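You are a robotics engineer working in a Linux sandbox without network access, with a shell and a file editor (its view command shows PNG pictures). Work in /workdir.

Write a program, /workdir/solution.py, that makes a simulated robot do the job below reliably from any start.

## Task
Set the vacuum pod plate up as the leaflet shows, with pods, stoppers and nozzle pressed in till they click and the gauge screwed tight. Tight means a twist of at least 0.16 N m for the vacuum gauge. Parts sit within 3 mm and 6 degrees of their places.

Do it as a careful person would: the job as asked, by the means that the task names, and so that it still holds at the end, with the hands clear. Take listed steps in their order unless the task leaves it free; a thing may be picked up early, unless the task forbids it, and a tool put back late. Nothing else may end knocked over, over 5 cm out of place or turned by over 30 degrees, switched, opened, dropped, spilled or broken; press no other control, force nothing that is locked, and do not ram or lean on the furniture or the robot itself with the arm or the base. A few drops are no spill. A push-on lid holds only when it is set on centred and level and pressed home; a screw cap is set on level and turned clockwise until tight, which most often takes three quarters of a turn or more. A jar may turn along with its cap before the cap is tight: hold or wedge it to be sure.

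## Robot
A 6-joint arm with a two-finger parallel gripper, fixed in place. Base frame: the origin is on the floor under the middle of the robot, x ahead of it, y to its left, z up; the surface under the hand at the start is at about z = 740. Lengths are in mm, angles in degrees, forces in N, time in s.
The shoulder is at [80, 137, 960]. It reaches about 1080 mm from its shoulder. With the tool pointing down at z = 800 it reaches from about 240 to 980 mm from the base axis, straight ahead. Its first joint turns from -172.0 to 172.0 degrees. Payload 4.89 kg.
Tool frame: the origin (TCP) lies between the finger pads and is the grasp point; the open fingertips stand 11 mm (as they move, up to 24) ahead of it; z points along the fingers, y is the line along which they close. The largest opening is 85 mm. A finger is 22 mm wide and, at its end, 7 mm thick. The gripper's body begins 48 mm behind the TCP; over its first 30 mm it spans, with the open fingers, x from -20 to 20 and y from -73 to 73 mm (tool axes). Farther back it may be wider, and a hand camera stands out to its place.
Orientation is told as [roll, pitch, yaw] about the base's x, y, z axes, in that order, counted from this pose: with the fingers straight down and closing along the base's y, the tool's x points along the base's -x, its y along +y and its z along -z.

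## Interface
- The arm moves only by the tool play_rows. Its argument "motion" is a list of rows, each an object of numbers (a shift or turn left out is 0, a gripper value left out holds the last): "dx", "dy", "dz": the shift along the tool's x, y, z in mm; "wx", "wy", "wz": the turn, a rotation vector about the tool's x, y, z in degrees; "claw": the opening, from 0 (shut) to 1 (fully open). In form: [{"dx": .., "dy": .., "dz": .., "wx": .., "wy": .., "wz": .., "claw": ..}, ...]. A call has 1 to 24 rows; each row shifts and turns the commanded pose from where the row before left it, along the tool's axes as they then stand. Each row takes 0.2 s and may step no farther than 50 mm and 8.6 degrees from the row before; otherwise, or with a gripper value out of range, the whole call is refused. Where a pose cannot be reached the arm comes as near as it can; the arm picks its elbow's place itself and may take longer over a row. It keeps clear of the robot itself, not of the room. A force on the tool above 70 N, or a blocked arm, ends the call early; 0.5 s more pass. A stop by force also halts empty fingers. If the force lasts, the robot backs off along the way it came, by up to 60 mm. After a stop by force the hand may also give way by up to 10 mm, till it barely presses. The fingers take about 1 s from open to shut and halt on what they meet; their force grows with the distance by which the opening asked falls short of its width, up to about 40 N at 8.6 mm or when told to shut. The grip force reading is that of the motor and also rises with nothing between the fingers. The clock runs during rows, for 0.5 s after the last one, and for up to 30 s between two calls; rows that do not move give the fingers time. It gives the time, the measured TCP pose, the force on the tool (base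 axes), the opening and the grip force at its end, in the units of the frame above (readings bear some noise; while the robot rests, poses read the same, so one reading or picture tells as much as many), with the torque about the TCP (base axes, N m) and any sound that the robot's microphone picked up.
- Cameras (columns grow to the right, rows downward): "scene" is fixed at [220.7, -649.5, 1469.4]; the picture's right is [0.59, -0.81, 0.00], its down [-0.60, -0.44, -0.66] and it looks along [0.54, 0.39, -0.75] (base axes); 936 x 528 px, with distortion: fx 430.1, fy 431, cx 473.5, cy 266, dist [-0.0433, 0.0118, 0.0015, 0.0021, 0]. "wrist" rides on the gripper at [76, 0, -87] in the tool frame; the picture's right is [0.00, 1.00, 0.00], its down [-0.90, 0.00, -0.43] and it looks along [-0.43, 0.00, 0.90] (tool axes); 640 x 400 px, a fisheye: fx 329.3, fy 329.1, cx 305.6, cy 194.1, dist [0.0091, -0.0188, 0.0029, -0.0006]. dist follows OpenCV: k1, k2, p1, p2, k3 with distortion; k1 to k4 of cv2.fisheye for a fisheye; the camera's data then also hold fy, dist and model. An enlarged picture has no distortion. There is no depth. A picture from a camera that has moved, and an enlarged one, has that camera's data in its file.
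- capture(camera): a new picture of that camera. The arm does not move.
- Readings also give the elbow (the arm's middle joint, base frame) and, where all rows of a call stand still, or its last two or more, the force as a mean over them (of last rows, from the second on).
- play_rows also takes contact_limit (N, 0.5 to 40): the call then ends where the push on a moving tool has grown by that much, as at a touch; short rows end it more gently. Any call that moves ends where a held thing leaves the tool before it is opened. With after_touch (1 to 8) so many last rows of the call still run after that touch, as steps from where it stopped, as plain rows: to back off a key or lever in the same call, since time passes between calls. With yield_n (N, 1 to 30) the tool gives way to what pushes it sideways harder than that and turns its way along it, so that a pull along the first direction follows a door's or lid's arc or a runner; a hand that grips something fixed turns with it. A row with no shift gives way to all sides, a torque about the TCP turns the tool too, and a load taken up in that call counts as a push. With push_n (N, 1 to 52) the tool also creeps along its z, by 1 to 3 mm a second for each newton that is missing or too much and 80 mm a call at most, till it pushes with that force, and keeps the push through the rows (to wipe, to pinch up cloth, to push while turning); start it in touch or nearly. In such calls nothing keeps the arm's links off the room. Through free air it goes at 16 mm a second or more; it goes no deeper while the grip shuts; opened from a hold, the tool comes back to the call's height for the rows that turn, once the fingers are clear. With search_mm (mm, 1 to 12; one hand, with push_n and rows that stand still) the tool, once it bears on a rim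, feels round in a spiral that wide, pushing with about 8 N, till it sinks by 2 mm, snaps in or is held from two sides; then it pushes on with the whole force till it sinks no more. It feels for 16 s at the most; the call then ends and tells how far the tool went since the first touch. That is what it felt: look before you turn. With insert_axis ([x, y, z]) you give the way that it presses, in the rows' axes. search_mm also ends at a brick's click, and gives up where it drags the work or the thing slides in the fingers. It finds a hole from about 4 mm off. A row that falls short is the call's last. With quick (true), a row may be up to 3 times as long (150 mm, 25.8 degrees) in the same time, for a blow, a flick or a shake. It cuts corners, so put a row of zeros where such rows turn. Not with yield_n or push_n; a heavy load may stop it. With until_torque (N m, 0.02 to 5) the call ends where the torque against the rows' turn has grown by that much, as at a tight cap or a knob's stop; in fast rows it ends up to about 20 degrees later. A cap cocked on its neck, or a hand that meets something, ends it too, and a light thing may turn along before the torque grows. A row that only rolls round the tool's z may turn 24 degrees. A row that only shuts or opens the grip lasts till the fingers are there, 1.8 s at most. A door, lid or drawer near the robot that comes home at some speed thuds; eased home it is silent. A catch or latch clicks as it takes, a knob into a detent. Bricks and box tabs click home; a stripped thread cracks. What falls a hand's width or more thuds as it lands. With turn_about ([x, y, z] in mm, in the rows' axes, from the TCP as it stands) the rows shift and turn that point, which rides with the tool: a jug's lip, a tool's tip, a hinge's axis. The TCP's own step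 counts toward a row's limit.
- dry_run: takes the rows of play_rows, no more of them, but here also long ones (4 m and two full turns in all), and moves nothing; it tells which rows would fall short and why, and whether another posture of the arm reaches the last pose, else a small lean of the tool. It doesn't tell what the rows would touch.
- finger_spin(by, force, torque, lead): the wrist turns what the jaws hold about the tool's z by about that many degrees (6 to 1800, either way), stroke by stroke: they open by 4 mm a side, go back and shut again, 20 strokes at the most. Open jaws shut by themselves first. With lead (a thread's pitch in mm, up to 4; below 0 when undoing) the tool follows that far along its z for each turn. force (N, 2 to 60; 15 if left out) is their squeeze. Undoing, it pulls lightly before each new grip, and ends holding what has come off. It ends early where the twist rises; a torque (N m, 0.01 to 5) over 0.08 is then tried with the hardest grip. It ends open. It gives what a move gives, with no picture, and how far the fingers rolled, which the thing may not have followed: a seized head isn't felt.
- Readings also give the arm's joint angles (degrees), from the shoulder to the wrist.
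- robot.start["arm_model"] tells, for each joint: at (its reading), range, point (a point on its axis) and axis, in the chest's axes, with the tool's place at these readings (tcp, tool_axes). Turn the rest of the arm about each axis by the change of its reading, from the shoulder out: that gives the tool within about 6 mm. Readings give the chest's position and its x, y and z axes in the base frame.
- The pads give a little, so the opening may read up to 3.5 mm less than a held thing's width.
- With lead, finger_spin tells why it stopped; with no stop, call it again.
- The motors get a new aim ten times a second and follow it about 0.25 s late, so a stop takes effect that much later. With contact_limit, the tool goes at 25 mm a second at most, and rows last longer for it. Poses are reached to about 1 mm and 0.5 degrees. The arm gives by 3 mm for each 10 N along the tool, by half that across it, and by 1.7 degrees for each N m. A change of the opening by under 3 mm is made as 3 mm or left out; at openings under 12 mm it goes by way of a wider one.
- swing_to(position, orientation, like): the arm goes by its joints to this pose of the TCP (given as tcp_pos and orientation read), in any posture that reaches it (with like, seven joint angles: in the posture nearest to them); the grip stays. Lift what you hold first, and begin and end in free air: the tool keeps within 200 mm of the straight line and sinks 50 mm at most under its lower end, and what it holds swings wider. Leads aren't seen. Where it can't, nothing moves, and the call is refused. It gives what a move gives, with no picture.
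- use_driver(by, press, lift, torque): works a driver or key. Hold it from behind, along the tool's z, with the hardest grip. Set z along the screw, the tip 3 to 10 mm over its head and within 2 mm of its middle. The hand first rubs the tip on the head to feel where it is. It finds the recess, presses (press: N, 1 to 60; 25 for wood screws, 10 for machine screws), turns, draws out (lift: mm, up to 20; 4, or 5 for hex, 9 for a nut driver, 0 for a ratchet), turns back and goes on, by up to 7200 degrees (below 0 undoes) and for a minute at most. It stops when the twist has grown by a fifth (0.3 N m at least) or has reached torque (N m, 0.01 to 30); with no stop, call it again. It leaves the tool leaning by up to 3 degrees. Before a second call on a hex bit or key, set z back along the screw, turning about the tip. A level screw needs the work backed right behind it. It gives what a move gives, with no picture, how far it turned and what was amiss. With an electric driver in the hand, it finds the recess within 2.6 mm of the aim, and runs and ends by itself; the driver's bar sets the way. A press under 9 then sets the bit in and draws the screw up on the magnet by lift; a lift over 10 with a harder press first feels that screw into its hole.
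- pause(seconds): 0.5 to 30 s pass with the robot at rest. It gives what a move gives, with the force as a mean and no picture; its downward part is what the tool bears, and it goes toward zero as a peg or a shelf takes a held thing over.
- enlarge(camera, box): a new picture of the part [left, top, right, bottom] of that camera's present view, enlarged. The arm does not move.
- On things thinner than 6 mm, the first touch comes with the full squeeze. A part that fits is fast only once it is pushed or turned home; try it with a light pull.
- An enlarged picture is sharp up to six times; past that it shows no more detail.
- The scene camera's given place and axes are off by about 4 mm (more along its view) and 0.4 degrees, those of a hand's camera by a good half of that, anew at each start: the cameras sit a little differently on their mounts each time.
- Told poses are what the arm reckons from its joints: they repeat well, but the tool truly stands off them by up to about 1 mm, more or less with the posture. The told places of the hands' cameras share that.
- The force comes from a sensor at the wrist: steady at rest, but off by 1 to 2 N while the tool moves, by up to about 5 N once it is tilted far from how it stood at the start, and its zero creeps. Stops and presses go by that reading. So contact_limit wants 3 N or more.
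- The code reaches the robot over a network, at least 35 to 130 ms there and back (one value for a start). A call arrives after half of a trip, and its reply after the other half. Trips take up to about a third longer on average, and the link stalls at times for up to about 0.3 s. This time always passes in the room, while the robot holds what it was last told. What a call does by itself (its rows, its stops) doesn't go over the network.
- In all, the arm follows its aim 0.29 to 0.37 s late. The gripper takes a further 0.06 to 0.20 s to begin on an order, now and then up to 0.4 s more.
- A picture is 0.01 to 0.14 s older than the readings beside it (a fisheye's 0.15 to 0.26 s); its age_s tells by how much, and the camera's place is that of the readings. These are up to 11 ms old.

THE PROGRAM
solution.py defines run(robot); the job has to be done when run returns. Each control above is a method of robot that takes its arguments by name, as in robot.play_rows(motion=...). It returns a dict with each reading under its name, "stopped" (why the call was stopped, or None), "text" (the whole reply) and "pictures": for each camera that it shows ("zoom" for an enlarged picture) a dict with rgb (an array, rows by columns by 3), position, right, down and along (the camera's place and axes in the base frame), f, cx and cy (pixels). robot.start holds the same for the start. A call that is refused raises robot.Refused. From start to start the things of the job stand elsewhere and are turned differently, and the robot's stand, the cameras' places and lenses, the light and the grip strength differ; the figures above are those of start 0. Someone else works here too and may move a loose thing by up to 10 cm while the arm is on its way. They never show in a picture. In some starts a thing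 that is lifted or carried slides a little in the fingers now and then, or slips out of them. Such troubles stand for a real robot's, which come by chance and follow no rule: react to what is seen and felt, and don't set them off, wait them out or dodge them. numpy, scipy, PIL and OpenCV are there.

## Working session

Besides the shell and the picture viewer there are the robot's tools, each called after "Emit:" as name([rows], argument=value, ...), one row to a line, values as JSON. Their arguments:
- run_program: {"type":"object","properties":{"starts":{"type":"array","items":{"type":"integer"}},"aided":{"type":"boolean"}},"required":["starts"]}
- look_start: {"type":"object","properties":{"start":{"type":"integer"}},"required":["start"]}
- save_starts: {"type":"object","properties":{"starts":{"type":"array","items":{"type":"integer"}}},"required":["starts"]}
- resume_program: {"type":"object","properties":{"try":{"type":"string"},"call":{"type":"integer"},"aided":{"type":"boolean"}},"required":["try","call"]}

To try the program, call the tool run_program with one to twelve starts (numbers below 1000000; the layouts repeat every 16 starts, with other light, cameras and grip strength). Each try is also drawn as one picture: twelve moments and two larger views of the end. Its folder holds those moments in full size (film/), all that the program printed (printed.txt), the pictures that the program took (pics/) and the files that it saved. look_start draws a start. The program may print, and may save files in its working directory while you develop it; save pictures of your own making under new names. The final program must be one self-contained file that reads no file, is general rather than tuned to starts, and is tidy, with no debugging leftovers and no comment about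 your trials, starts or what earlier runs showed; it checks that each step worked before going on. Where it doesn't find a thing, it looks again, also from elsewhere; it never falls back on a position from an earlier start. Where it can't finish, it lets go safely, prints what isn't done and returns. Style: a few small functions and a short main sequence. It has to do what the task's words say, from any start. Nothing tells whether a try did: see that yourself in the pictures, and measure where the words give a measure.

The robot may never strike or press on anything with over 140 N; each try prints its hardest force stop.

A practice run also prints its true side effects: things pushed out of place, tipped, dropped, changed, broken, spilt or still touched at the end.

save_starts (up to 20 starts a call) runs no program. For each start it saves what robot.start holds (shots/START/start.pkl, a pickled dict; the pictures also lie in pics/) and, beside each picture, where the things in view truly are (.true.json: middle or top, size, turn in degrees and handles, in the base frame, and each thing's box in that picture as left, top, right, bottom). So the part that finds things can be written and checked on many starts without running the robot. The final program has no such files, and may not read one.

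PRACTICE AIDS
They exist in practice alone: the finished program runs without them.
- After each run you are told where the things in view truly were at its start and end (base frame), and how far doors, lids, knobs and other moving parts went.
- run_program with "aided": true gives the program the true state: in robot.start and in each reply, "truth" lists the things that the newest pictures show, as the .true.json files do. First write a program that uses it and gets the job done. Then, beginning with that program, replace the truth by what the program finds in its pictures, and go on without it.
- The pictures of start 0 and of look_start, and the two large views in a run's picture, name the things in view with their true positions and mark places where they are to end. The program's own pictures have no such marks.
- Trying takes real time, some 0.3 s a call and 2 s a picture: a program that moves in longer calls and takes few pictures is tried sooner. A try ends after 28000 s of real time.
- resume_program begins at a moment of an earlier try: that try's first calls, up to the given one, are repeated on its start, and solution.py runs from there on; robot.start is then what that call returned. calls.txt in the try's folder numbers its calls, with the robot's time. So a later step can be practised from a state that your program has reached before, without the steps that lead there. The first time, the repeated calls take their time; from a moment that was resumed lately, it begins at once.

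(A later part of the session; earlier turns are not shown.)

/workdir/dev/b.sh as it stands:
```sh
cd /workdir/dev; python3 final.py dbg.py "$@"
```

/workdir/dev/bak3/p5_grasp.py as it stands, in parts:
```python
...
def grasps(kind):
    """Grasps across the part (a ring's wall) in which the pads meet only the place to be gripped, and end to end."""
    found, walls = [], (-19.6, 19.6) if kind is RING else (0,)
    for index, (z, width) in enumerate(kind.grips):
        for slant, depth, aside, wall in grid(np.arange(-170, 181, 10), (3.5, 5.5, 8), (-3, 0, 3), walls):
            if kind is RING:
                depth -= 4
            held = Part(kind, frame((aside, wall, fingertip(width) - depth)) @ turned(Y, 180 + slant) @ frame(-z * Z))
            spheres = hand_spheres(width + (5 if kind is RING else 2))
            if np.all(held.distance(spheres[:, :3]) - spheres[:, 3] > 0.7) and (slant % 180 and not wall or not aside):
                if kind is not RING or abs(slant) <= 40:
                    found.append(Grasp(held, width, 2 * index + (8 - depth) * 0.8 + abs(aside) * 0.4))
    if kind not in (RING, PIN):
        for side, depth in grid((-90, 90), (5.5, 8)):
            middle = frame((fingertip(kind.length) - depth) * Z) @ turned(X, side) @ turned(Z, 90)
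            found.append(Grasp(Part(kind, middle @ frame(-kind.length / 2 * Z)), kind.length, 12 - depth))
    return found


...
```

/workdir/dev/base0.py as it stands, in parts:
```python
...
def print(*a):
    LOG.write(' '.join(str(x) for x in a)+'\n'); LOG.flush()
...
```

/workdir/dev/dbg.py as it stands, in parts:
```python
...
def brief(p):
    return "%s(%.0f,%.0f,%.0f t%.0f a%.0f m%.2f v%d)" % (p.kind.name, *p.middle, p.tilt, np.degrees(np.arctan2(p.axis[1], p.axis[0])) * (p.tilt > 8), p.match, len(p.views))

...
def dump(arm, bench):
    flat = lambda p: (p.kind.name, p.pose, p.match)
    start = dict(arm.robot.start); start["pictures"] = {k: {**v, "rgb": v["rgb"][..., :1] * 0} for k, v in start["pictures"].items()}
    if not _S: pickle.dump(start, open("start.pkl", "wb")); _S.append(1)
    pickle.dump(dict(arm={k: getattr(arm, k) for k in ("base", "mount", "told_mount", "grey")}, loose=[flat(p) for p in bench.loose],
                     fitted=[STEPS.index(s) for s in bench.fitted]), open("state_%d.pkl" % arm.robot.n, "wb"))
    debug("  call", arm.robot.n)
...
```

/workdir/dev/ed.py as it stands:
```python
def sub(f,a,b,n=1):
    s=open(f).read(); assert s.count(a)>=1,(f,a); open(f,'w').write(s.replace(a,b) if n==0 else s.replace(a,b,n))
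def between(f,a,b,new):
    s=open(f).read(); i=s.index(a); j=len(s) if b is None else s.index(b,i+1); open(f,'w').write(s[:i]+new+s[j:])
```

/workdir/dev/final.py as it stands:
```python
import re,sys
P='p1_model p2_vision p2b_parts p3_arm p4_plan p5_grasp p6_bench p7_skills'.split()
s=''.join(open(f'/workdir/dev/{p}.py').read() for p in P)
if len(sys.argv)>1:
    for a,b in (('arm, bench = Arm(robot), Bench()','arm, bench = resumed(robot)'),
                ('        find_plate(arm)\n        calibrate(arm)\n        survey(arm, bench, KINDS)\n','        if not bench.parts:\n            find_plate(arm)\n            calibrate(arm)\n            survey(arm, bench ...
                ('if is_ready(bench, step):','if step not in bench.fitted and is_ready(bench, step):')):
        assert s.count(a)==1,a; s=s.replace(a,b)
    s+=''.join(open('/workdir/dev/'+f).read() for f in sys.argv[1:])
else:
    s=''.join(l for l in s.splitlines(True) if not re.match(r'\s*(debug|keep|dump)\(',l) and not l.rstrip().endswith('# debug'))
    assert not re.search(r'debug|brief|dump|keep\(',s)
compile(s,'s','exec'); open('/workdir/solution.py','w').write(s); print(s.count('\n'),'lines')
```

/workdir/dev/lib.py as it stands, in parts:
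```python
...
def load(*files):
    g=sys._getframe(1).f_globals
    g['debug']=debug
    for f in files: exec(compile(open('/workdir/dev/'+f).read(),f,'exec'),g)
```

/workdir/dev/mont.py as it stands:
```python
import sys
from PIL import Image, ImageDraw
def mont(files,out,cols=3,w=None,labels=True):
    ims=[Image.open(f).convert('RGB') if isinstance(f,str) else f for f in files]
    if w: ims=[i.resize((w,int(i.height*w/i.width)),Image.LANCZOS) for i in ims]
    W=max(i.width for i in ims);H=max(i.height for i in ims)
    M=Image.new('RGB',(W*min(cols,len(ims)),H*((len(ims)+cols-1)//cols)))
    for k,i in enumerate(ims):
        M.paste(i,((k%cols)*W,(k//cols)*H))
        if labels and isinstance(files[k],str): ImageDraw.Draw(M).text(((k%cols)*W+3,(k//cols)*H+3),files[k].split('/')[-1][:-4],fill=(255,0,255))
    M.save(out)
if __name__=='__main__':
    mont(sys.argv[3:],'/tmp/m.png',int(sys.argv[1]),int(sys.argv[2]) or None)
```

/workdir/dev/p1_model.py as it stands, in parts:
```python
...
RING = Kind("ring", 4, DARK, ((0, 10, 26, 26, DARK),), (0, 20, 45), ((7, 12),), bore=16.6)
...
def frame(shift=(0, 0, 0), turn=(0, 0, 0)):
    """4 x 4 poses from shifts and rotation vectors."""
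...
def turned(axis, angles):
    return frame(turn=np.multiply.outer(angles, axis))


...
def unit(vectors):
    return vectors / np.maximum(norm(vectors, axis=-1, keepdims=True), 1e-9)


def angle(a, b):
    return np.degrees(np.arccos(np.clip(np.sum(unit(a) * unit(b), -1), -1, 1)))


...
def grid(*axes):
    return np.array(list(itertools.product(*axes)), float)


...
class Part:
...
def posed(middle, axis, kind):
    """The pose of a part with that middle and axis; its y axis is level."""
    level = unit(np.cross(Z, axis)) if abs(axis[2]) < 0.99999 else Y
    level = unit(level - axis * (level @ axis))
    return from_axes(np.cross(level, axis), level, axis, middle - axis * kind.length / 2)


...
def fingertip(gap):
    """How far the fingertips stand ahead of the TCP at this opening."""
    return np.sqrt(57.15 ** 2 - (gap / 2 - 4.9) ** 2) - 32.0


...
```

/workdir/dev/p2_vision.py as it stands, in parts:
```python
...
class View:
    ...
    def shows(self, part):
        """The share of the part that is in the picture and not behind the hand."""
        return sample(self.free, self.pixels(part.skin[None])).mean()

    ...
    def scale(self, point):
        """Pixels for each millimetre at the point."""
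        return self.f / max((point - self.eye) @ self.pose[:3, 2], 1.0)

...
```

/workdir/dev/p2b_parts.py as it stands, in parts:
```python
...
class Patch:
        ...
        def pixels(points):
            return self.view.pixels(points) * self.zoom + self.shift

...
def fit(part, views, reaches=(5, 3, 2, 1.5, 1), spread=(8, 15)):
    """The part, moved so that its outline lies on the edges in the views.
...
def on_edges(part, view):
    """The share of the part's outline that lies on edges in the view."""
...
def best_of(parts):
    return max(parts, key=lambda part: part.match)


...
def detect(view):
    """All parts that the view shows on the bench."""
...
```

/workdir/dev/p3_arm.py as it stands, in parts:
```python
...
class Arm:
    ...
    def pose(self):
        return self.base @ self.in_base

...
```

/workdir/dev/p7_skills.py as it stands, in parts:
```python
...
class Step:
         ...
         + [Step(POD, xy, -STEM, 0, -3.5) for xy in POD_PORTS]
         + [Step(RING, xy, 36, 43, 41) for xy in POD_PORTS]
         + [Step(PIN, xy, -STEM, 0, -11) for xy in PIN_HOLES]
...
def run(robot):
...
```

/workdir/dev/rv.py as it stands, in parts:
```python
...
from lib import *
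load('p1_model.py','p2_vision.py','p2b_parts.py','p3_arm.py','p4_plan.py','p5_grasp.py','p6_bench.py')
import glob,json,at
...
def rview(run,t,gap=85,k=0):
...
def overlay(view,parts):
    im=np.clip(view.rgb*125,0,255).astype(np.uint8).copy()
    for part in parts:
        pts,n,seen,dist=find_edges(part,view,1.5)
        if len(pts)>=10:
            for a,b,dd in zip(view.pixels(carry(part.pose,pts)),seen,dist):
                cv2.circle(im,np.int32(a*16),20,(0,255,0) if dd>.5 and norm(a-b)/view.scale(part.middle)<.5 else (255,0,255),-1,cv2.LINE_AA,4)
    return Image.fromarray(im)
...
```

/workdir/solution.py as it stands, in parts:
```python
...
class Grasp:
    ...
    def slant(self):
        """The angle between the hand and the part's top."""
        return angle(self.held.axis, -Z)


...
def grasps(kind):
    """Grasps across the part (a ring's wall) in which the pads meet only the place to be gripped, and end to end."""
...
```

View /tmp/m.png

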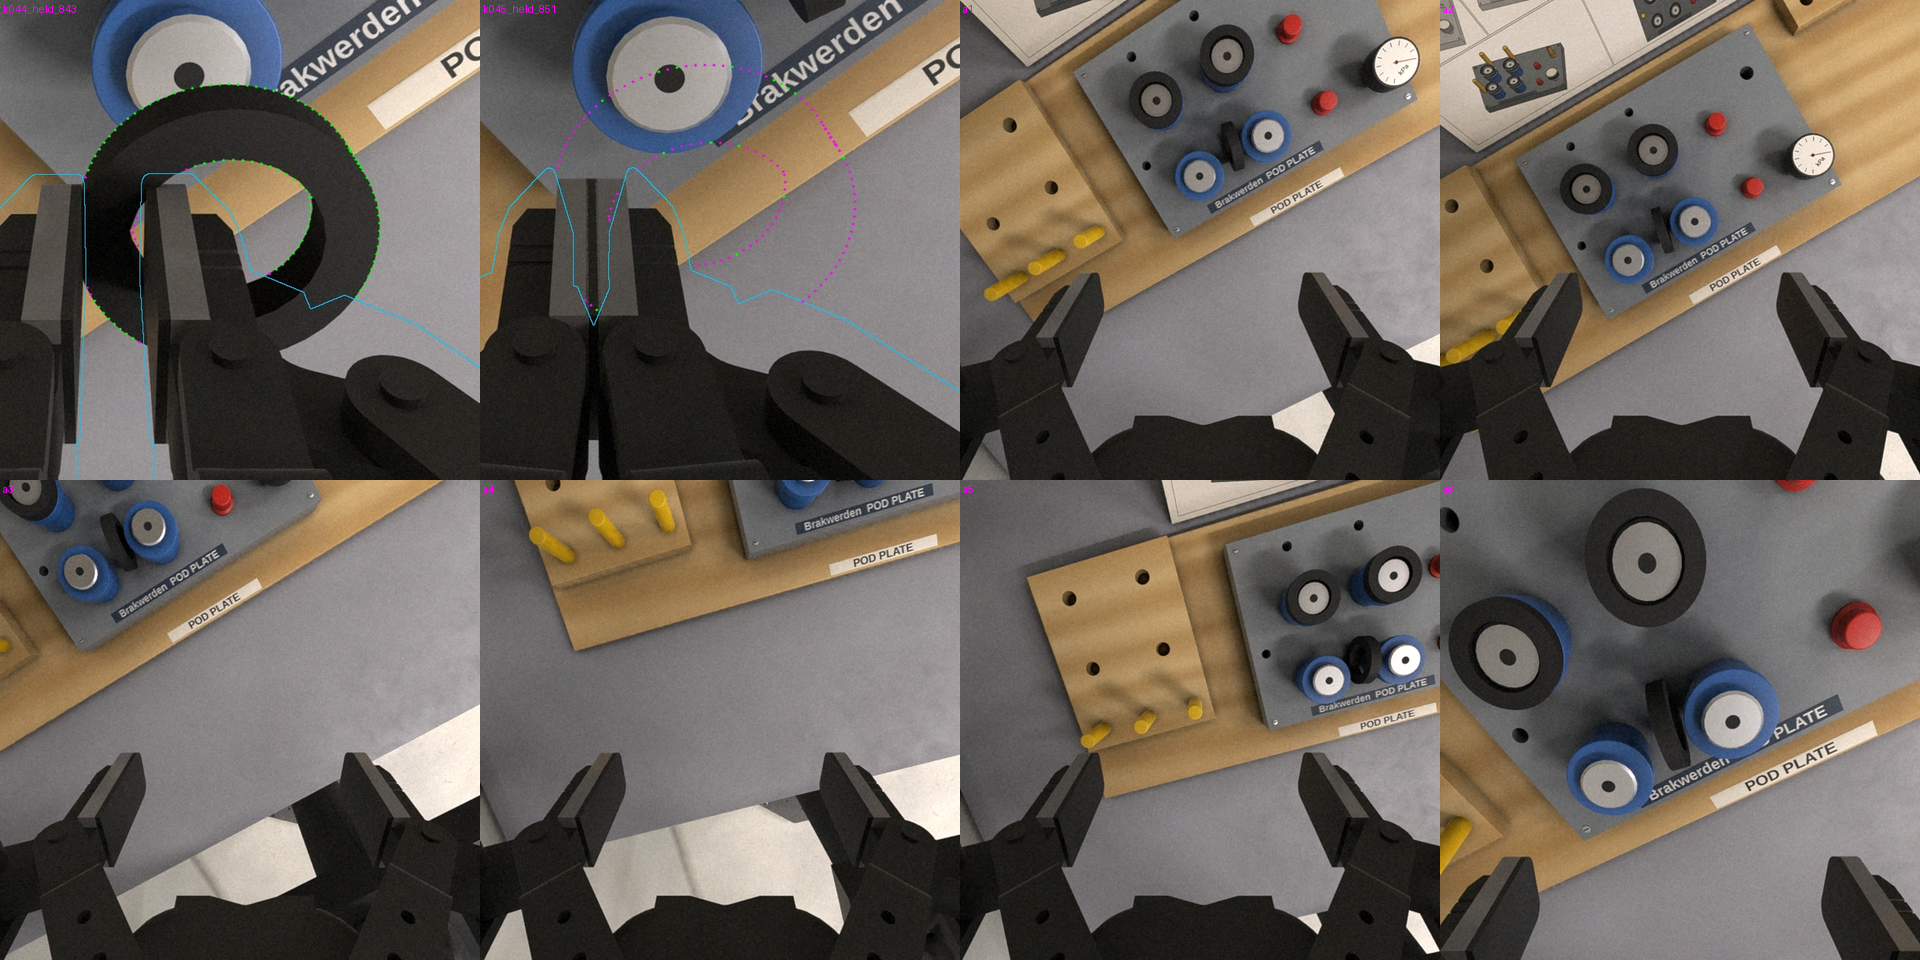

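```bash
cd /workdir/dev; cat > t35.py <<'E'
from t17 import *
import t17
globals().update(t17.__dict__)
R='023_start54'
for g in grasps(RING):
    if g.slant<1: print(g.held.pose[:3,3].round(1), g.cost, fingertip(12))
ts=[861.9,871.5,876.7,891.8,899.2,907.5,1167.8,1176.4,1183.0,1189.5,1196.0,1203.0,1287.5,1298.0,1309.7,1317.5]
V=[rview(R,t) for t in ts]
best=max((fit(Part(RING,posed(np.array([x,y,26.]),turned(Z,a)[:3,:3]@turned(Y,t)[:3,2],RING)),[V[0],V[4]]) for x in (-55,-48) for y in (-66,-58) for a in (0,180,15,195) for t in (75,88)),key=lambda p:p.match)
print(brief(best))
fs=[]
for t,v in zip(ts,V):
    if v.shows(best)>.8:
        p=fit(best,[v],(2,1),(1,2)); print(t,'%.2f'%v.scale(best.middle),'m%.2f'%p.match,'edge%.2f'%on_edges(p,v),'cos%.2f'%abs(unit(v.eye-p.middle)@p.axis),[brief(q) for q in detect(v) if q.kind is RING])
        im=overlay(v,[p]); c=v.pixels(p.middle); h=60*v.scale(p.middle); im.crop((c[0]-h,c[1]-h,c[0]+h,c[1]+h)).resize((400,400)).save('/tmp/b%d.png'%len(fs)); fs.append('/tmp/b%d.png'%len(fs))
import subprocess; subprocess.run(['python3','mont.py','5','380']+fs[:10])
pickle.dump(best.pose,open('/tmp/edge.pkl','wb'))
E
python3 t35.py
```

```text
[ -0.  -19.6  32.6] 6.800000000000001 25.139412842625532
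[-0.  19.6 32.6] 6.800000000000001 25.139412842625532
[ -0.  -19.6  30.6] 5.2 25.139412842625532
[-0.  19.6 30.6] 5.2 25.139412842625532
[ -0.  -19.6  28.1] 3.2 25.139412842625532
[-0.  19.6 28.1] 3.2 25.139412842625532
ring(-48.4,-54.7,30.5 t89 a173 m0.51 v2)
861.9 1.26 m0.51 edge0.61 cos0.16 ['ring(-10.4,29.7,25.4 t35 a-131 m0.76 v1)', 'ring(-94.9,29.2,26.9 t30 a-93 m0.75 v1)']
871.5 1.24 m0.54 edge0.88 cos0.03 ['ring(-13.5,29.2,26.9 t28 a-101 m0.77 v1)', 'ring(-97.6,29.6,25.4 t34 a-52 m0.78 v1)']
876.7 1.32 m0.57 edge0.64 cos0.17 ['ring(-102.8,39.7,14.2 t16 a88 m0.62 v1)']
891.8 1.23 m0.50 edge0.59 cos0.50 ['ring(-88.6,26.5,25.9 t39 a-158 m0.63 v1)', 'ring(-2.8,26.9,23.6 t53 a-168 m0.68 v1)', 'ring(-42.6,-52.1,17.6 t28 a-8 m0.60 v1)']
899.2 2.34 m0.59 edge0.74 cos0.14 ['ring(-15.4,24.0,28.7 t9 a-32 m0.69 v1)', 'ring(-104.5,24.5,22.8 t13 a-3 m0.71 v1)']
1176.4 1.23 m0.43 edge0.54 cos0.49 ['ring(-88.5,26.9,25.8 t37 a-168 m0.64 v1)', 'ring(-3.9,27.0,24.6 t53 a-168 m0.69 v1)', 'ring(-90.2,-61.7,30.4 t39 a156 m0.71 v1)']
1287.5 1.20 m0.46 edge0.57 cos0.55 ['ring(-118.6,-52.5,16.3 t6 a-0 m0.73 v1)', 'ring(-24.4,37.4,26.0 t21 a-21 m0.63 v1)', 'ring(-112.0,38.1,24.0 t4 a-0 m0.76 v1)']
```

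View /tmp/m.png

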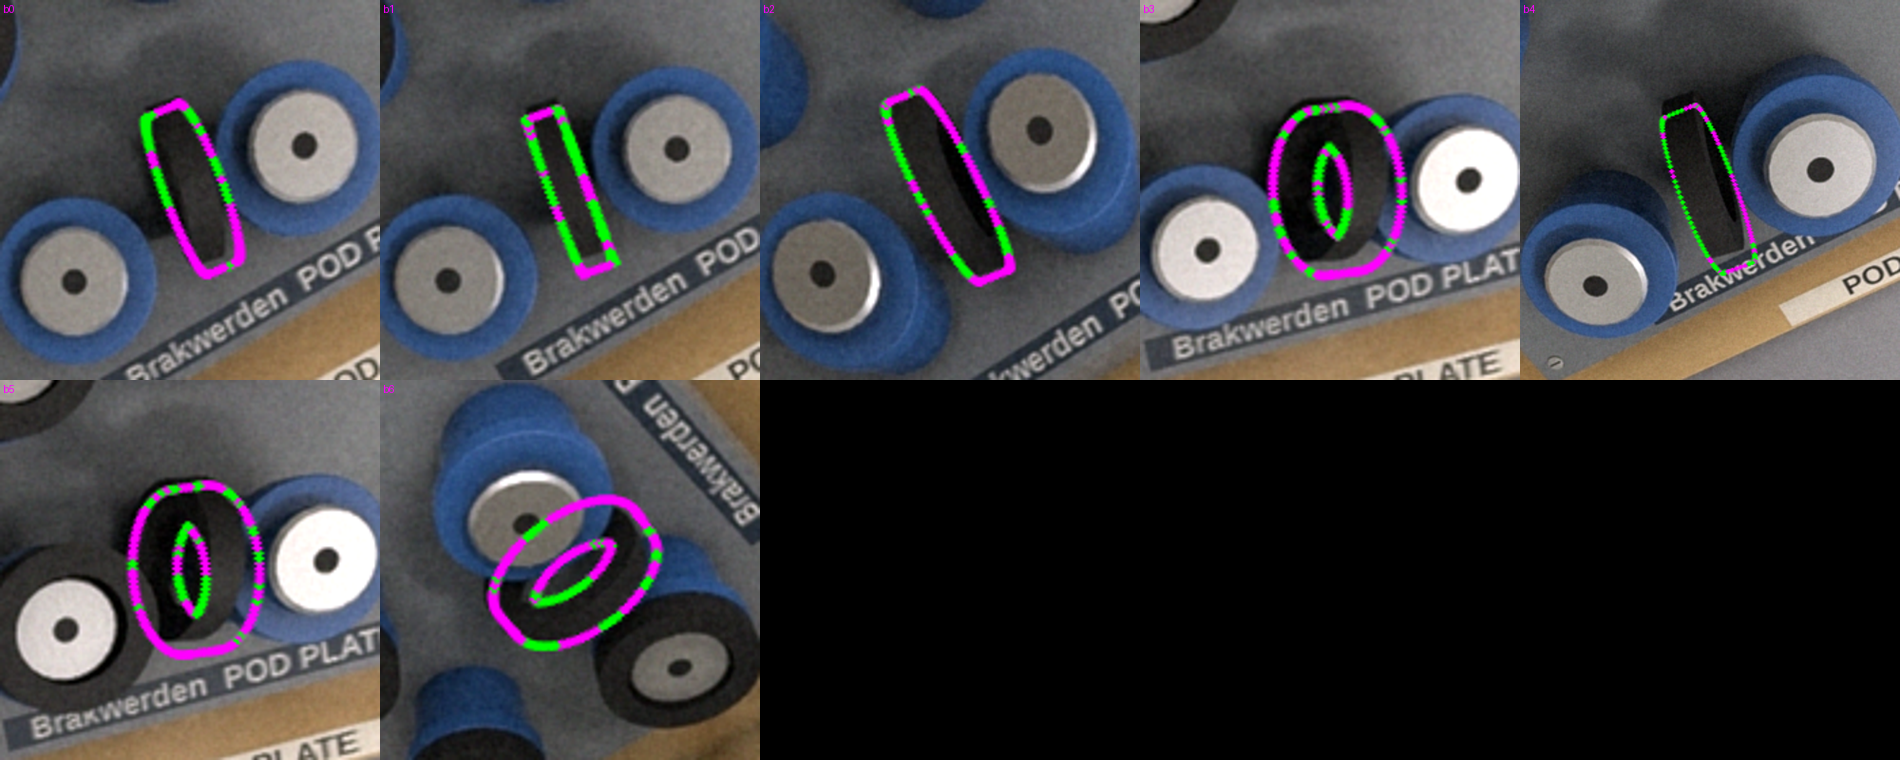

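```bash
cd /workdir/dev; cat > t36.py <<'E'
from rv import *
load('p7_skills.py')
import re
def nums(s): return np.array([float(x) for x in re.findall(r'-?\d+\.?\d*',s)])
def ring_guess(v):
    c=[]
    for wall in (-19.6,19.6):
      for d in (1.5,4):
        held=frame((0,wall,fingertip(12)-d))@turned(Y,180)@frame(-7*Z)
        c.append(fit(Part(RING,v.tool@held),[v],spread=(3,6)))
    return best_of(c)
rows=[]
for run in sorted(glob.glob('/workdir/runs/02[13]_start*')):
    run=run.split('/')[-1]; step=None
    for l in open('/workdir/runs/%s/log.txt'%run):
        t=float(l.split()[0])
        if 'STEP' in l: step=nums(l.split('ring')[1])[:2] if 'STEP ring' in l else None
        if step is None: continue
        if 'in hand' in l: th=t
        if ' pick ' in l: pk=l.split('pick')[1][:60]
        if 'lowered' in l:
            n=nums(l.split('lowered')[1]); foot,exe=n[0],n[1:3]
            vs=[rview(run,th,12,k) for k in (0,1)]; v=min(vs,key=lambda v:abs(v.f-1000)+1e4*(norm(v.eye-vs[0].eye)>1)); ring=ring_guess(v); h=inv(v.tool)@ring.pose
            rows.append((foot,run,h[2,3]-fingertip(12),ring.match,angle(h[:3,2],-Z),pk))
for r in sorted(rows): print('%.1f %s tip %.1f -> stop %.1f m%.2f tilt %.1f'%(r[0],r[1],r[2],43-r[2],r[3],r[4]),r[5])
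E
python3 t36.py
```

```text
35.5 023_start50 tip 6.6 -> stop 36.4 m0.89 tilt 1.3  ring(155,-165,-27 t14 a-90 m0.66 v2) slant 0 12 cost 11.0 t
35.7 023_start50 tip 6.6 -> stop 36.4 m0.79 tilt 1.0  ring(339,-34,-24 t1 a-0 m0.78 v2) slant 0 12 cost 8.6 tool 
35.7 023_start50 tip 6.6 -> stop 36.4 m0.80 tilt 0.9  ring(257,-112,-24 t0 a-0 m0.79 v2) slant 0 12 cost 8.5 tool
35.9 021_start37 tip 5.9 -> stop 37.1 m0.89 tilt 2.6  ring(324,-115,-25 t1 a-0 m0.89 v2) slant 0 12 cost 9.2 tool
35.9 021_start37 tip 6.1 -> stop 36.9 m0.87 tilt 1.9  ring(325,-30,-24 t1 a-0 m0.90 v2) slant 0 12 cost 9.9 tool 
35.9 023_start50 tip 6.5 -> stop 36.5 m0.82 tilt 0.7  ring(399,-162,-28 t14 a-58 m0.67 v2) slant 0 12 cost 10.2 t
36.0 021_start37 tip 5.8 -> stop 37.2 m0.83 tilt 2.4  ring(399,51,-25 t1 a-0 m0.83 v2) slant 0 12 cost 9.8 tool [
36.1 021_start34 tip 6.3 -> stop 36.7 m0.79 tilt 2.2  ring(257,-112,-24 t2 a-0 m0.84 v2) slant 0 12 cost 8.9 tool
36.2 023_start52 tip 7.1 -> stop 35.9 m0.82 tilt 0.9  ring(324,-115,-24 t1 a-0 m0.82 v2) slant 0 12 cost 8.6 tool
36.3 023_start52 tip 6.1 -> stop 36.9 m0.88 tilt 1.6  ring(240,-115,-24 t0 a-0 m0.88 v2) slant 0 12 cost 8.7 tool
36.3 023_start54 tip 7.4 -> stop 35.6 m0.89 tilt 0.5  ring(395,-156,-26 t15 a-52 m0.72 v2) slant 0 12 cost 12.9 t
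36.4 021_start34 tip 6.1 -> stop 36.9 m0.89 tilt 2.3  ring(339,-35,-24 t1 a-0 m0.82 v2) slant 0 12 cost 8.9 tool 
36.4 021_start38 tip 6.6 -> stop 36.4 m0.78 tilt 1.0  ring(397,-156,-28 t14 a-47 m0.73 v2) slant 0 12 cost 12.5 t
36.4 023_start52 tip 6.1 -> stop 36.9 m0.85 tilt 1.5  ring(238,-17,-24 t0 a-0 m0.88 v2) slant 0 12 cost 8.6 tool 
36.5 023_start49 tip 6.0 -> stop 37.0 m0.89 tilt 1.2  ring(395,38,-24 t1 a-0 m0.82 v2) slant 0 12 cost 8.6 tool [
36.6 021_start38 tip 5.7 -> stop 37.3 m0.86 tilt 1.3  ring(240,-29,-24 t1 a0 m0.89 v2) slant 0 12 cost 8.7 tool [
36.6 021_start41 tip 6.1 -> stop 36.9 m0.75 tilt 2.3  ring(252,-73,-25 t1 a-0 m0.86 v2) slant 0 12 cost 9.1 tool 
36.7 021_start37 tip 5.3 -> stop 37.7 m0.86 tilt 2.3  ring(407,-78,-26 t17 a-2 m0.79 v2) slant 0 12 cost 9.6 tool
36.7 023_start48 tip 4.6 -> stop 38.4 m0.86 tilt 4.3  ring(126,-154,-25 t0 a0 m0.83 v2) slant 0 12 cost 8.6 tool 
36.7 023_start55 tip 6.0 -> stop 37.0 m0.87 tilt 1.4  ring(228,-133,-24 t0 a0 m0.90 v2) slant 0 12 cost 8.5 tool 
36.7 023_start57 tip 5.9 -> stop 37.1 m0.89 tilt 1.7  ring(330,2,-24 t1 a-0 m0.87 v2) slant 0 12 cost 8.7 tool [ 
36.8 021_start34 tip 5.8 -> stop 37.2 m0.86 tilt 1.7  ring(399,-163,-27 t13 a-64 m0.70 v2) slant 0 12 cost 9.8 to
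36.8 021_start38 tip 5.3 -> stop 37.7 m0.81 tilt 1.3  ring(276,-143,-24 t1 a-0 m0.88 v2) slant 0 12 cost 8.8 tool
36.9 021_start40 tip 5.6 -> stop 37.4 m0.92 tilt 0.8  ring(309,43,-24 t1 a-0 m0.87 v2) slant 0 12 cost 9.9 tool [
37.0 021_start32 tip 5.4 -> stop 37.6 m0.85 tilt 1.7  ring(278,-43,-24 t1 a-0 m0.88 v2) slant 0 12 cost 8.6 tool 
37.0 023_start48 tip 5.2 -> stop 37.8 m0.87 tilt 2.7  ring(255,-162,-26 t16 a-92 m0.74 v2) slant 0 12 cost 10.8 t
37.0 023_start55 tip 5.7 -> stop 37.3 m0.87 tilt 1.8  ring(237,32,-24 t1 a-0 m0.90 v2) slant 0 12 cost 8.7 tool [
37.0 023_start55 tip 5.8 -> stop 37.2 m0.83 tilt 1.5  ring(334,26,-24 t1 a-0 m0.88 v2) slant 0 12 cost 9.3 tool [
37.1 021_start32 tip 5.9 -> stop 37.1 m0.86 tilt 1.3  ring(403,-65,-25 t19 a-2 m0.79 v2) slant 0 12 cost 11.1 too
37.1 021_start39 tip 5.9 -> stop 37.1 m0.87 tilt 1.9  ring(228,-132,-24 t0 a0 m0.90 v2) slant 0 12 cost 8.5 tool 
37.1 021_start47 tip 6.1 -> stop 36.9 m0.84 tilt 1.8  ring(240,-30,-23 t1 a-0 m0.89 v2) slant 0 12 cost 8.5 tool 
37.1 023_start48 tip 5.3 -> stop 37.7 m0.90 tilt 2.0  ring(278,-44,-24 t1 a-0 m0.89 v2) slant 0 12 cost 8.8 tool 
37.1 023_start49 tip 5.4 -> stop 37.6 m0.84 tilt 0.6  ring(325,-115,-24 t0 a0 m0.86 v2) slant 0 12 cost 8.5 tool 
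37.2 021_start34 tip 5.7 -> stop 37.3 m0.89 tilt 2.8  ring(155,-165,-27 t13 a-93 m0.75 v2) slant 0 12 cost 10.6 t
37.2 021_start39 tip 5.6 -> stop 37.4 m0.84 tilt 1.5  ring(334,27,-24 t1 a-0 m0.89 v2) slant 0 12 cost 9.3 tool [
37.2 021_start40 tip 5.3 -> stop 37.7 m0.86 tilt 1.7  ring(240,-30,-24 t0 a-0 m0.89 v2) slant 0 12 cost 8.9 tool 
37.2 023_start49 tip 5.6 -> stop 37.4 m0.76 tilt 1.2  ring(240,-30,-24 t1 a-0 m0.86 v2) slant 0 12 cost 8.6 tool 
37.2 023_start53 tip 6.0 -> stop 37.0 m0.86 tilt 0.8  ring(325,-30,-23 t1 a0 m0.88 v2) slant 0 12 cost 8.6 tool [
37.2 023_start54 tip 5.4 -> stop 37.6 m0.83 tilt 1.9  ring(276,-143,-24 t1 a-0 m0.88 v2) slant 0 12 cost 8.7 tool
37.3 021_start47 tip 5.5 -> stop 37.5 m0.86 tilt 0.5  ring(350,-121,-24 t0 a-0 m0.87 v2) slant 0 12 cost 8.5 tool
37.3 021_start47 tip 6.0 -> stop 37.0 m0.88 tilt 1.5  ring(249,-130,-24 t0 a0 m0.89 v2) slant 0 12 cost 8.6 tool 
37.4 021_start46 tip 5.9 -> stop 37.1 m0.88 tilt 1.9  ring(240,-30,-24 t2 a-0 m0.87 v2) slant 0 12 cost 8.8 tool 
37.4 023_start48 tip 5.4 -> stop 37.6 m0.87 tilt 4.8  ring(403,-65,-25 t18 a-1 m0.78 v2) slant 0 12 cost 11.1 too
37.4 023_start49 tip 5.3 -> stop 37.7 m0.83 tilt 1.4  ring(225,-126,-24 t1 a-0 m0.85 v2) slant 0 12 cost 8.7 tool
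37.4 023_start54 tip 5.8 -> stop 37.2 m0.86 tilt 2.5  ring(240,-30,-24 t0 a-0 m0.89 v2) slant 0 12 cost 8.5 tool 
37.5 023_start51 tip 5.4 -> stop 37.6 m0.82 tilt 1.3  ring(238,-54,-24 t1 a0 m0.86 v2) slant 0 12 cost 8.6 tool [
37.6 021_start39 tip 5.2 -> stop 37.8 m0.88 tilt 2.3  ring(377,-138,-24 t1 a-0 m0.88 v2) slant 0 12 cost 9.4 tool
37.6 021_start46 tip 5.5 -> stop 37.5 m0.84 tilt 1.5  ring(290,-150,-24 t1 a-0 m0.83 v2) slant 0 12 cost 8.7 tool
37.7 023_start53 tip 5.1 -> stop 37.9 m0.90 tilt 2.5  ring(324,-115,-24 t1 a-0 m0.87 v2) slant 0 12 cost 8.7 tool
37.8 021_start38 tip 4.8 -> stop 38.2 m0.88 tilt 1.9  ring(369,-43,-25 t1 a-0 m0.88 v2) slant 0 12 cost 9.0 tool 
37.8 021_start40 tip 4.8 -> stop 38.2 m0.76 tilt 1.9  ring(308,-160,-26 t18 a-91 m0.79 v2) slant 0 12 cost 9.6 to
37.9 023_start55 tip 5.0 -> stop 38.0 m0.87 tilt 1.2  ring(377,-139,-24 t1 a-0 m0.85 v2) slant 0 12 cost 9.3 tool
38.0 023_start51 tip 5.1 -> stop 37.9 m0.81 tilt 3.0  ring(205,-161,-26 t17 a-91 m0.71 v2) slant 0 12 cost 10.1 t
38.0 023_start57 tip 5.1 -> stop 37.9 m0.80 tilt 0.6  ring(335,-123,-24 t1 a-0 m0.79 v2) slant 0 12 cost 9.5 tool
38.1 021_start32 tip 4.9 -> stop 38.1 m0.78 tilt 2.4  ring(255,-161,-26 t16 a-93 m0.72 v2) slant 0 12 cost 10.7 t
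38.7 021_start40 tip 4.2 -> stop 38.8 m0.88 tilt 3.6  ring(188,-159,-26 t18 a-92 m0.75 v2) slant 0 12 cost 11.1 t
38.8 023_start51 tip 4.4 -> stop 38.6 m0.84 tilt 1.3  ring(406,-83,-25 t16 a1 m0.75 v2) slant 0 12 cost 10.5 tool
39.0 023_start53 tip 4.0 -> stop 39.0 m0.85 tilt 1.0  ring(407,-77,-25 t16 a1 m0.75 v2) slant 0 12 cost 9.9 tool 
39.1 023_start53 tip 4.1 -> stop 38.9 m0.89 tilt 2.0  ring(399,51,-23 t1 a-0 m0.82 v2) slant 0 12 cost 8.3 tool [
39.2 023_start57 tip 3.8 -> stop 39.2 m0.79 tilt 2.0  ring(252,-74,-23 t1 a-0 m0.87 v2) slant 0 12 cost 8.0 tool 
39.3 023_start57 tip 3.9 -> stop 39.1 m0.89 tilt 2.2  ring(-0,-229,-32 t1 a-0 m0.77 v2) slant 0 12 cost 9.2 tool 
39.8 023_start51 tip 3.8 -> stop 39.2 m0.89 tilt 4.0  ring(309,-163,-26 t17 a-96 m0.75 v2) slant 0 12 cost 9.4 to
40.5 021_start39 tip 6.1 -> stop 36.9 m0.84 tilt 1.4  ring(237,33,-24 t1 a-0 m0.89 v2) slant 0 12 cost 8.6 tool [
40.5 023_start52 tip 2.5 -> stop 40.5 m0.86 tilt 4.9  ring(407,-70,-26 t17 a-3 m0.81 v2) slant 0 12 cost 8.8 tool
40.7 021_start41 tip 6.0 -> stop 37.0 m0.86 tilt 2.0  ring(335,-122,-24 t1 a0 m0.88 v2) slant 0 12 cost 9.5 tool 
40.8 021_start41 tip 6.3 -> stop 36.7 m0.89 tilt 2.0  ring(0,-230,-33 t1 a0 m0.75 v2) slant 0 12 cost 9.4 tool [ 
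40.8 021_start46 tip 5.8 -> stop 37.2 m0.82 tilt 1.3  ring(397,-159,-27 t14 a-60 m0.74 v2) slant 0 12 cost 10.5 t
41.1 023_start54 tip 5.5 -> stop 37.5 m0.88 tilt 1.7  ring(370,-44,-24 t1 a-0 m0.87 v2) slant 0 12 cost 8.8 tool 
41.3 021_start32 tip 3.2 -> stop 39.8 m0.87 tilt 2.5  ring(126,-154,-23 t1 a-0 m0.81 v2) slant 0 12 cost 8.3 tool
41.4 021_start46 tip 5.4 -> stop 37.6 m0.89 tilt 1.9  ring(379,26,-24 t1 a-0 m0.87 v2) slant 0 12 cost 8.7 tool [
41.6 021_start47 tip 3.6 -> stop 39.4 m0.87 tilt 1.1  ring(393,-52,-23 t1 a-0 m0.84 v2) slant 0 12 cost 8.8 tool 
41.7 021_start41 tip 6.0 -> stop 37.0 m0.89 tilt 2.6  ring(330,1,-24 t2 a0 m0.84 v2) slant 0 12 cost 8.9 tool [ 0
41.7 023_start54 tip 5.9 -> stop 37.1 m0.85 tilt 1.9  ring(240,-30,-24 t0 a-0 m0.89 v2) slant 0 12 cost 8.5 tool 
47.5 021_start41 tip 7.7 -> stop 35.3 m0.89 tilt 0.5  ring(-93,-57,45 t11 a46 m0.79 v2) slant 0 12 cost 14.5 tool
```

```bash
cd /workdir/dev; python3 - <<'E'
from ed import *
sub('p5_grasp.py','''    found, walls = [], (-19.6, 19.6) if kind is RING else (0,)
''','''    found = []
    depths, walls = ((1.5, 3.5), (-19.6, 19.6)) if kind is RING else ((3.5, 5.5, 8), (0,))
''')
sub('p5_grasp.py','''grid(np.arange(-170, 181, 10), (3.5, 5.5, 8), (-3, 0, 3), walls):
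            if kind is RING:
                depth -= 4
''','''grid(np.arange(-170, 181, 10), depths, (-3, 0, 3), walls):
''')
sub('p5_grasp.py','2 * index + (8 - depth) * 0.8 + abs(aside) * 0.4','2 * index + 6.4 * (1 - depth / depths[-1]) + 0.4 * abs(aside)')
sub('p7_skills.py','Step(RING, xy, 36, 43, 41)','Step(RING, xy, 36, 43, 42.3)')
E
cd /workdir/runs; for d in 0{14,15,16,17,18,21,23}_*; do [ -f $d/log.txt ] && grep -B3 -E "SETBACK.*(left the tool|not to be seen in)" $d/log.txt | grep -E "grip|SETBACK|in hand" | cut -c1-150 | sed "s/^/$d /" ; done 2>/dev/null
```

```text
015_start24  870.2   grip -0.6 52.1 34.4 [0.6, 0.7, 0.4]
015_start24  872.8 SETBACK the arm stopped on its way (stopped in row 1: the held thing left the tool; the commanded pose is now the measured one)
017_start7  395.2   grip 0.1 46.4 35.1 [0.7, -0.2, 1.1]
017_start7  466.2   in hand 0.27 10 edge 0.0 0.21 [ 1.66 -0.72 -1.14] [ 0.97 -2.13  0.  ] gap 68.5
017_start7  466.2 SETBACK the gauge is not to be seen in the fingers
017_start7  525.4   grip 0.1 46.8 34.2 [0.3, -0.1, -0.3]
017_start7  608.3   in hand 0.17 10 edge 0.0 0.08 [ 0.49  1.62 -0.52] [ 1.78 -3.82  0.  ] gap 69.3
017_start7  608.3 SETBACK the gauge is not to be seen in the fingers
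018_start27  955.4   grip 0.0 12.0 40.7 [-0.4, -0.6, 0.3]
018_start27  959.7 SETBACK the arm stopped on its way (stopped in row 6: the held thing left the tool; the commanded pose is now the measured one)
018_start28  357.5   grip -0.3 51.6 35.6 [0.5, 0.2, -0.1]
018_start28  361.8 SETBACK the arm stopped on its way (stopped in row 6: the held thing left the tool; the commanded pose is now the measured one)
018_start28  673.6   grip 0.2 51.2 35.9 [0.0, 0.3, 0.1]
018_start28  675.1 SETBACK the pod could not be lifted (stopped in row 3: the held thing left the tool; the commanded pose is now the measured one)
018_start35  608.5   grip -0.6 12.0 30.9 [-0.8, -0.8, 0.2]
018_start35  611.1 SETBACK the ring could not be lifted (stopped in row 4: the held thing left the tool; the commanded pose is now the measured one)
018_start35  799.8   grip -0.5 16.1 30.6 [-0.1, 0.0, 0.7]
018_start35  803.7 SETBACK the arm stopped on its way (stopped in row 4: the held thing left the tool; the commanded pose is now the measured one)
018_start45  251.0   grip -0.5 19.7 35.6 [-0.2, -0.3, 1.3]
018_start45  253.1 SETBACK the stopper could not be lifted (stopped in row 4: the held thing left the tool; the commanded pose is now the measured one)
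021_start34  680.8   grip 0.3 51.5 30.6 [-0.4, 0.2, 0.9]
021_start34  682.4 SETBACK Setback('the pod could not be lifted (stopped in row 3: the held thing left the tool; the commanded pose is now the measured one)')
021_start34  798.4   grip 0.6 51.5 30.8 [-1.2, 0.2, 4.1]
021_start34  800.3 SETBACK Setback('the pod could not be lifted (stopped in row 4: the held thing left the tool; the commanded pose is now the measured one)')
021_start41  848.5   in hand 0.24 10 edge 0.0 0.26 [2.48 1.15 0.22] [ 0.92 -4.22  0.01] gap 0.0
021_start41  848.5 SETBACK Setback('the ring is not to be seen in the fingers')
021_start47  919.6   grip -0.4 23.7 43.1 [-0.8, 0.6, 0.1]
021_start47  924.3 SETBACK Setback('the arm stopped on its way (stopped in row 6: the held thing left the tool; the commanded pose is now the measured one)')
023_start50  970.0   grip 0.4 23.8 34.6 [0.5, 0.7, 0.1]
023_start50  971.8 SETBACK Setback('the nozzle could not be lifted (stopped in row 3: the held thing left the tool; the commanded pose is now the measured one)')
023_start52  593.3   grip 0.9 51.1 31.5 [-0.7, -0.2, 1.1]
023_start52  595.4 SETBACK Setback('the pod could not be lifted (stopped in row 4: the held thing left the tool; the commanded pose is now the measured one)')
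023_start52  641.4   grip 0.3 51.5 32.4 [-0.9, 0.0, 0.9]
023_start52  643.9 SETBACK Setback('the pod could not be lifted (stopped in row 4: the held thing left the tool; the commanded pose is now the measured one)')
023_start54  123.0   grip 0.1 46.4 39.8 [0.5, -0.2, 0.1]
023_start54  127.3 SETBACK Setback('the arm stopped on its way (stopped in row 7: the held thing left the tool; the commanded pose is now the measured one)')
023_start54  586.5   grip 0.1 43.9 39.0 [-0.2, -1.5, 1.7]
023_start54  589.1   in hand 0.82 1 edge 0.98 0.98 [-0.02  0.15  0.5 ] [-0.23 -0.08 -0.27] gap 43.9
023_start54  591.3 SETBACK Setback('the arm stopped on its way (stopped in row 6: the held thing left the tool; the commanded pose is now the measured one)')
023_start54  635.1   grip 0.8 51.6 39.9 [0.8, 1.2, -0.3]
023_start54  637.7   in hand 0.91 1 edge 0.87 0.87 [-0.04  0.02  1.12] [ 0.2   1.52 -0.35] gap 51.6
023_start54  640.0 SETBACK Setback('the arm stopped on its way (stopped in row 7: the held thing left the tool; the commanded pose is now the measured one)')
023_start54  851.6   in hand 0.14 10 edge 0.0 0.24 [ 2.12 -0.43  0.99] [2.18 3.04 0.  ] gap 0.0
023_start54  851.6 SETBACK Setback('the ring is not to be seen in the fingers')
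023_start57  874.4   grip -0.2 12.2 35.6 [1.4, -0.1, 0.9]
023_start57  876.6 SETBACK Setback('the ring could not be lifted (stopped in row 4: the held thing left the tool; the commanded pose is now the measured one)')
```

```bash
cd /workdir/runs; awk '$1>570 && $1<720' 023_start52/log.txt | cut -c1-220; echo; awk '$1>665 && $1<850' 021_start34/log.txt | grep -v observed | cut -c1-220; echo; for d in 023_start49 023_start57; do grep -B6 -A12 "hold of the stopper" $d/log.txt | grep -v observed | cut -c1-220; echo; done
```

```text
 572.9   set down [-119.93 -229.33   -9.73] 0 dz -1.2 stopped in row 7: the force on the tool  [0.3, 1.6, -0.4]
 577.9 observed pod(-119,-230,-10 t0 a0 m0.84 v2)
 581.1 observed pod(-120,-230,-10 t0 a0 m0.84 v2)
 586.2 pick pod(-120,-230,-10 t0 a0 m0.84 v2) slant 0 52 cost 3.1 tool [ 0.01 -0.   -1.  ] y [-0.6   0.8  -0.01]
 587.1   check 0.92 [0.01 0.31 0.06] 0.7 1.0
 593.3   grip 0.9 51.1 31.5 [-0.7, -0.2, 1.1]
 595.4 SETBACK Setback('the pod could not be lifted (stopped in row 4: the held thing left the tool; the commanded pose is now the measured one)')
 595.4 STEP pod (-15, -60) 1
 607.0 observed pod(-120,-233,-11 t2 a0 m0.92 v1) pin(-301,-56,9 t1 a0 m0.88 v2) pin(-241,-55,9 t0 a-0 m0.90 v2)
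 616.3 observed pod(-121,-231,-9 t1 a-0 m0.90 v2)
 616.3   call 280
 620.0 observed ring(238,-17,-24 t1 a0 m0.81 v2)
 626.1 observed pod(-120,-231,-10 t0 a-0 m0.88 v2)
 630.0 observed pod(-121,-231,-10 t1 a-0 m0.92 v2)
 634.3 pick pod(-120,-231,-10 t1 a-0 m0.88 v2) slant 0 52 cost 3.7 tool [ 0.01  0.   -1.  ] y [-0.11  0.99  0.  ]
 635.2   check 0.86 [ 0.04  0.08 -0.42] 0.6 1.0
 641.4   grip 0.3 51.5 32.4 [-0.9, 0.0, 0.9]
 643.9 SETBACK Setback('the pod could not be lifted (stopped in row 4: the held thing left the tool; the commanded pose is now the measured one)')
 643.9 STEP pod (-15, -60) 2
 655.5 observed pod(-120,-233,-10 t1 a0 m0.92 v1)
 662.8 observed pod(-121,-232,-9 t1 a-0 m0.92 v2)
 662.8   call 302
 666.6 observed ring(240,-115,-24 t1 a-0 m0.72 v2) ring(238,-17,-24 t1 a0 m0.80 v2)
 673.3 observed pod(-120,-232,-10 t0 a-0 m0.88 v2)
 677.1 observed pod(-120,-232,-10 t0 a-0 m0.92 v2)
 683.1 pick pod(-120,-232,-10 t0 a-0 m0.89 v2) slant 0 52 cost 3.6 tool [ 0.01  0.   -1.  ] y [-0.91  0.41 -0.  ]
 684.0   check 0.94 [0.03 0.33 0.5 ] 0.7 1.0
 690.1   grip 0.3 51.9 32.5 [-0.6, -0.1, 3.3]
 694.8   holes [-0.17 -0.46  0.  ] [-0.2 -0.5]w1.00 [-0.2 -0.7]w0.03
 694.8   in hand 0.91 1 edge 0.97 0.97 [0.17 0.21 0.05] [-0.45  0.46 -0.  ] gap 51.9
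 700.2   lowered -12.4 [-0.05  0.47  1.56] [-0.7, 0.1, 1.3] stopped in row 8: the force on the tool 
 702.2   push 1.3 [-5.0, 3.1, 21.9] snap
 710.2   checked pod 0.91 [-0.06  0.09 -0.31] 0.3
 710.2 STEP ring (-95, 25) 0
 710.2   call 329
 712.7 observed nozzle(268,60,-17 t91 a-8 m0.82 v2) ring(240,-115,-24 t0 a0 m0.89 v2) ring(238,-17,-24 t1 a0 m0.80 v2)
 719.8 observed nozzle(268,60,-17 t91 a-8 m0.87 v2) ring(240,-115,-24 t1 a0 m0.81 v2) ring(238,-17,-24 t0 a-0 m0.88 v2) ring(325,-115,-23 t1 a0 m0.77 v2)

 673.8 pick pod(-394,-121,-0 t0 a0 m0.88 v2) slant 0 52 cost 2.6 tool [ 0. -0. -1.] y [-0.93  0.37 -0.  ]
 674.7   check 0.94 [ 0.04  0.42 -0.39] 0.5 1.0
 680.8   grip 0.3 51.5 30.6 [-0.4, 0.2, 0.9]
 682.4 SETBACK Setback('the pod could not be lifted (stopped in row 3: the held thing left the tool; the commanded pose is now the measured one)')
 682.4 STEP pod (-15, -60) 1
 699.1   call 309
 728.9 pick pod(-429,-111,-15 t82 a-179 m0.92 v2) slant 80 52 cost 5.6 tool [ 0.03  0.   -1.  ] y [-0.02  1.    0.  ]
 730.1   check 0.9 [ 0.86 -0.16  0.69] 0.3 1.0
 736.1   grip -0.3 51.5 30.7 [-0.7, 0.5, 0.3]
 738.6   in hand 0.75 1 edge 0.94 0.94 [-0.16  0.09  0.65] [-0.09 -0.47 -0.49] gap 51.5
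 741.3   in hand 0.85 1 edge 0.93 0.93 [ 0.02  0.01 -0.01] [ 0.   -0.04  0.03] gap 51.5
 744.8   set down [-239.52 -230.24  -14.32] 82 dz -1.1 stopped in row 7: the force on the tool  [-0.7, 0.1, 0.2]
 759.4 pick pod(-241,-229,-14 t82 a160 m0.88 v2) slant 50 52 cost 9.1 tool [ 0.5  -0.18 -0.85] y [0.34 0.94 0.  ]
 760.4   check 0.87 [ 0.73 -0.29 -0.12] 0.3 1.0
 766.7   grip 0.0 51.5 30.3 [-2.0, 0.6, 1.2]
 769.2   in hand 0.75 1 edge 0.92 0.92 [-0.66  0.51  1.37] [-1.37 -1.19 -1.64] gap 51.5
 773.5   in hand 0.82 1 edge 0.86 0.86 [ 0.2  -0.38 -0.35] [ 1.02 -0.15  1.28] gap 51.5
 777.0   set down [-160.08 -229.84   -9.81] 0 dz -1.4 stopped in row 7: the force on the tool  [1.7, 0.8, 0.4]
 791.4 pick pod(-161,-230,-10 t0 a0 m0.93 v2) slant 0 52 cost 2.5 tool [-0.01 -0.01 -1.  ] y [-0.78  0.62  0.  ]
 792.3   check 0.93 [0.42 0.42 0.36] 0.2 1.0
 798.4   grip 0.6 51.5 30.8 [-1.2, 0.2, 4.1]
 800.3 SETBACK Setback('the pod could not be lifted (stopped in row 4: the held thing left the tool; the commanded pose is now the measured one)')
 800.3 STEP pod (-15, -60) 2
 826.4   call 369

 228.5   call 64
 239.2 pick stopper(225,29,-14 t2 a-0 m0.86 v2) slant 0 20 cost 4.6 tool [-0.03  0.02 -1.  ] y [ 0.52  0.85 -0.  ]
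 240.2   check 0.87 [0.31 0.24 0.03] 0.5 1.0
 246.1   grip 0.6 0.0 22.4 [0.2, 0.6, -0.1]
 249.3 SETBACK Setback('the fingers did not get hold of the stopper')
 249.3 STEP stopper (65, 25) 1
 249.3   call 76
 256.6 leaning? stopper(235,18,20 t19 a-119 m0.52 v2)
 270.4 pick stopper(363,-56,-14 t1 a0 m0.93 v2) slant 0 20 cost 5.1 tool [-0.01 -0.01 -1.  ] y [-0.37  0.93 -0.  ]
 271.4   check 0.93 [0.41 0.12 0.25] 0.2 1.0
 277.1   grip 0.1 19.6 27.8 [0.0, 0.9, 0.5]
 282.4   holes [0.38 0.37 0.  ] [0.4 0.4]w1.00 [0.4 0.3]w0.32 [0.3 0.5]w0.37 [0.4 0.5]w0.19
 282.4   in hand 0.89 1 edge 0.97 0.97 [-0.72  0.03 -0.28] [ 0.27 -0.7   0.  ] gap 19.6

 285.4   call 98
 297.1 pick stopper(224,-14,-14 t1 a0 m0.92 v2) slant 0 20 cost 4.6 tool [-0.01 -0.01 -1.  ] y [-0.83  0.55  0.  ]
 298.0   check 0.93 [-0.   -0.28 -0.26] 0.7 1.0
 303.6   grip -0.4 0.0 28.5 [0.5, 0.1, 1.0]
 306.7 SETBACK Setback('the fingers did not get hold of the stopper')
 306.7 STEP stopper (65, 25) 1
 306.7   call 110
 323.3 pick stopper(287,55,-16 t103 a47 m0.86 v2) slant 140 25 cost 23.6 tool [ 0.4   0.44 -0.8 ] y [-0.74  0.68  0.  ]
 324.2   check 0.93 [ 0.02  0.06 -0.03] 0.2 1.0
 329.9   grip -0.4 24.7 36.0 [0.4, -1.8, -1.1]
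 332.4   in hand 0.88 1 edge 0.9 0.9 [ 0.07  0.15 -0.58] [ 0.   -1.22  0.  ] gap 24.7
 335.3   in hand 0.81 1 edge 0.88 0.88 [ 0.06 -0.01 -0.  ] [-0.01 -0.76 -0.01] gap 24.7
 338.8   set down [ 240.37 -230.59  -24.73] 103 dz -0.6 stopped in row 7: the force on the tool  [0.0, -2.0, 1.4]
```

```bash
cd /workdir/dev; ./b.sh; awk 'length>120' p*.py | grep -v "debug(" | grep -v "# debug"; python3 - <<'E'
from t17 import *
import t17
globals().update(t17.__dict__)
print([(g.slant.round(),g.held.pose[:3,3].round(1),round(g.cost,1)) for g in grasps(RING)])
E
```

```text
1759 lines
[(np.float64(10.0), array([ -1.2, -19.6,  30.5]), np.float64(3.7)), (np.float64(10.0), array([-1.2, 19.6, 30.5]), np.float64(3.7)), (np.float64(0.0), array([ -0. , -19.6,  30.6]), np.float64(3.7)), (np.float64(0.0), array([-0. , 19.6, 30.6]), np.float64(3.7)), (np.float64(0.0), array([ -0. , -19.6,  28.6]), np.float64(0.0)), (np.float64(0.0), array([-0. , 19.6, 28.6]), np.float64(0.0)), (np.float64(10.0), array([  1.2, -19.6,  30.5]), np.float64(3.7)), (np.float64(10.0), array([ 1.2, 19.6, 30.5]), np.float64(3.7))]
```

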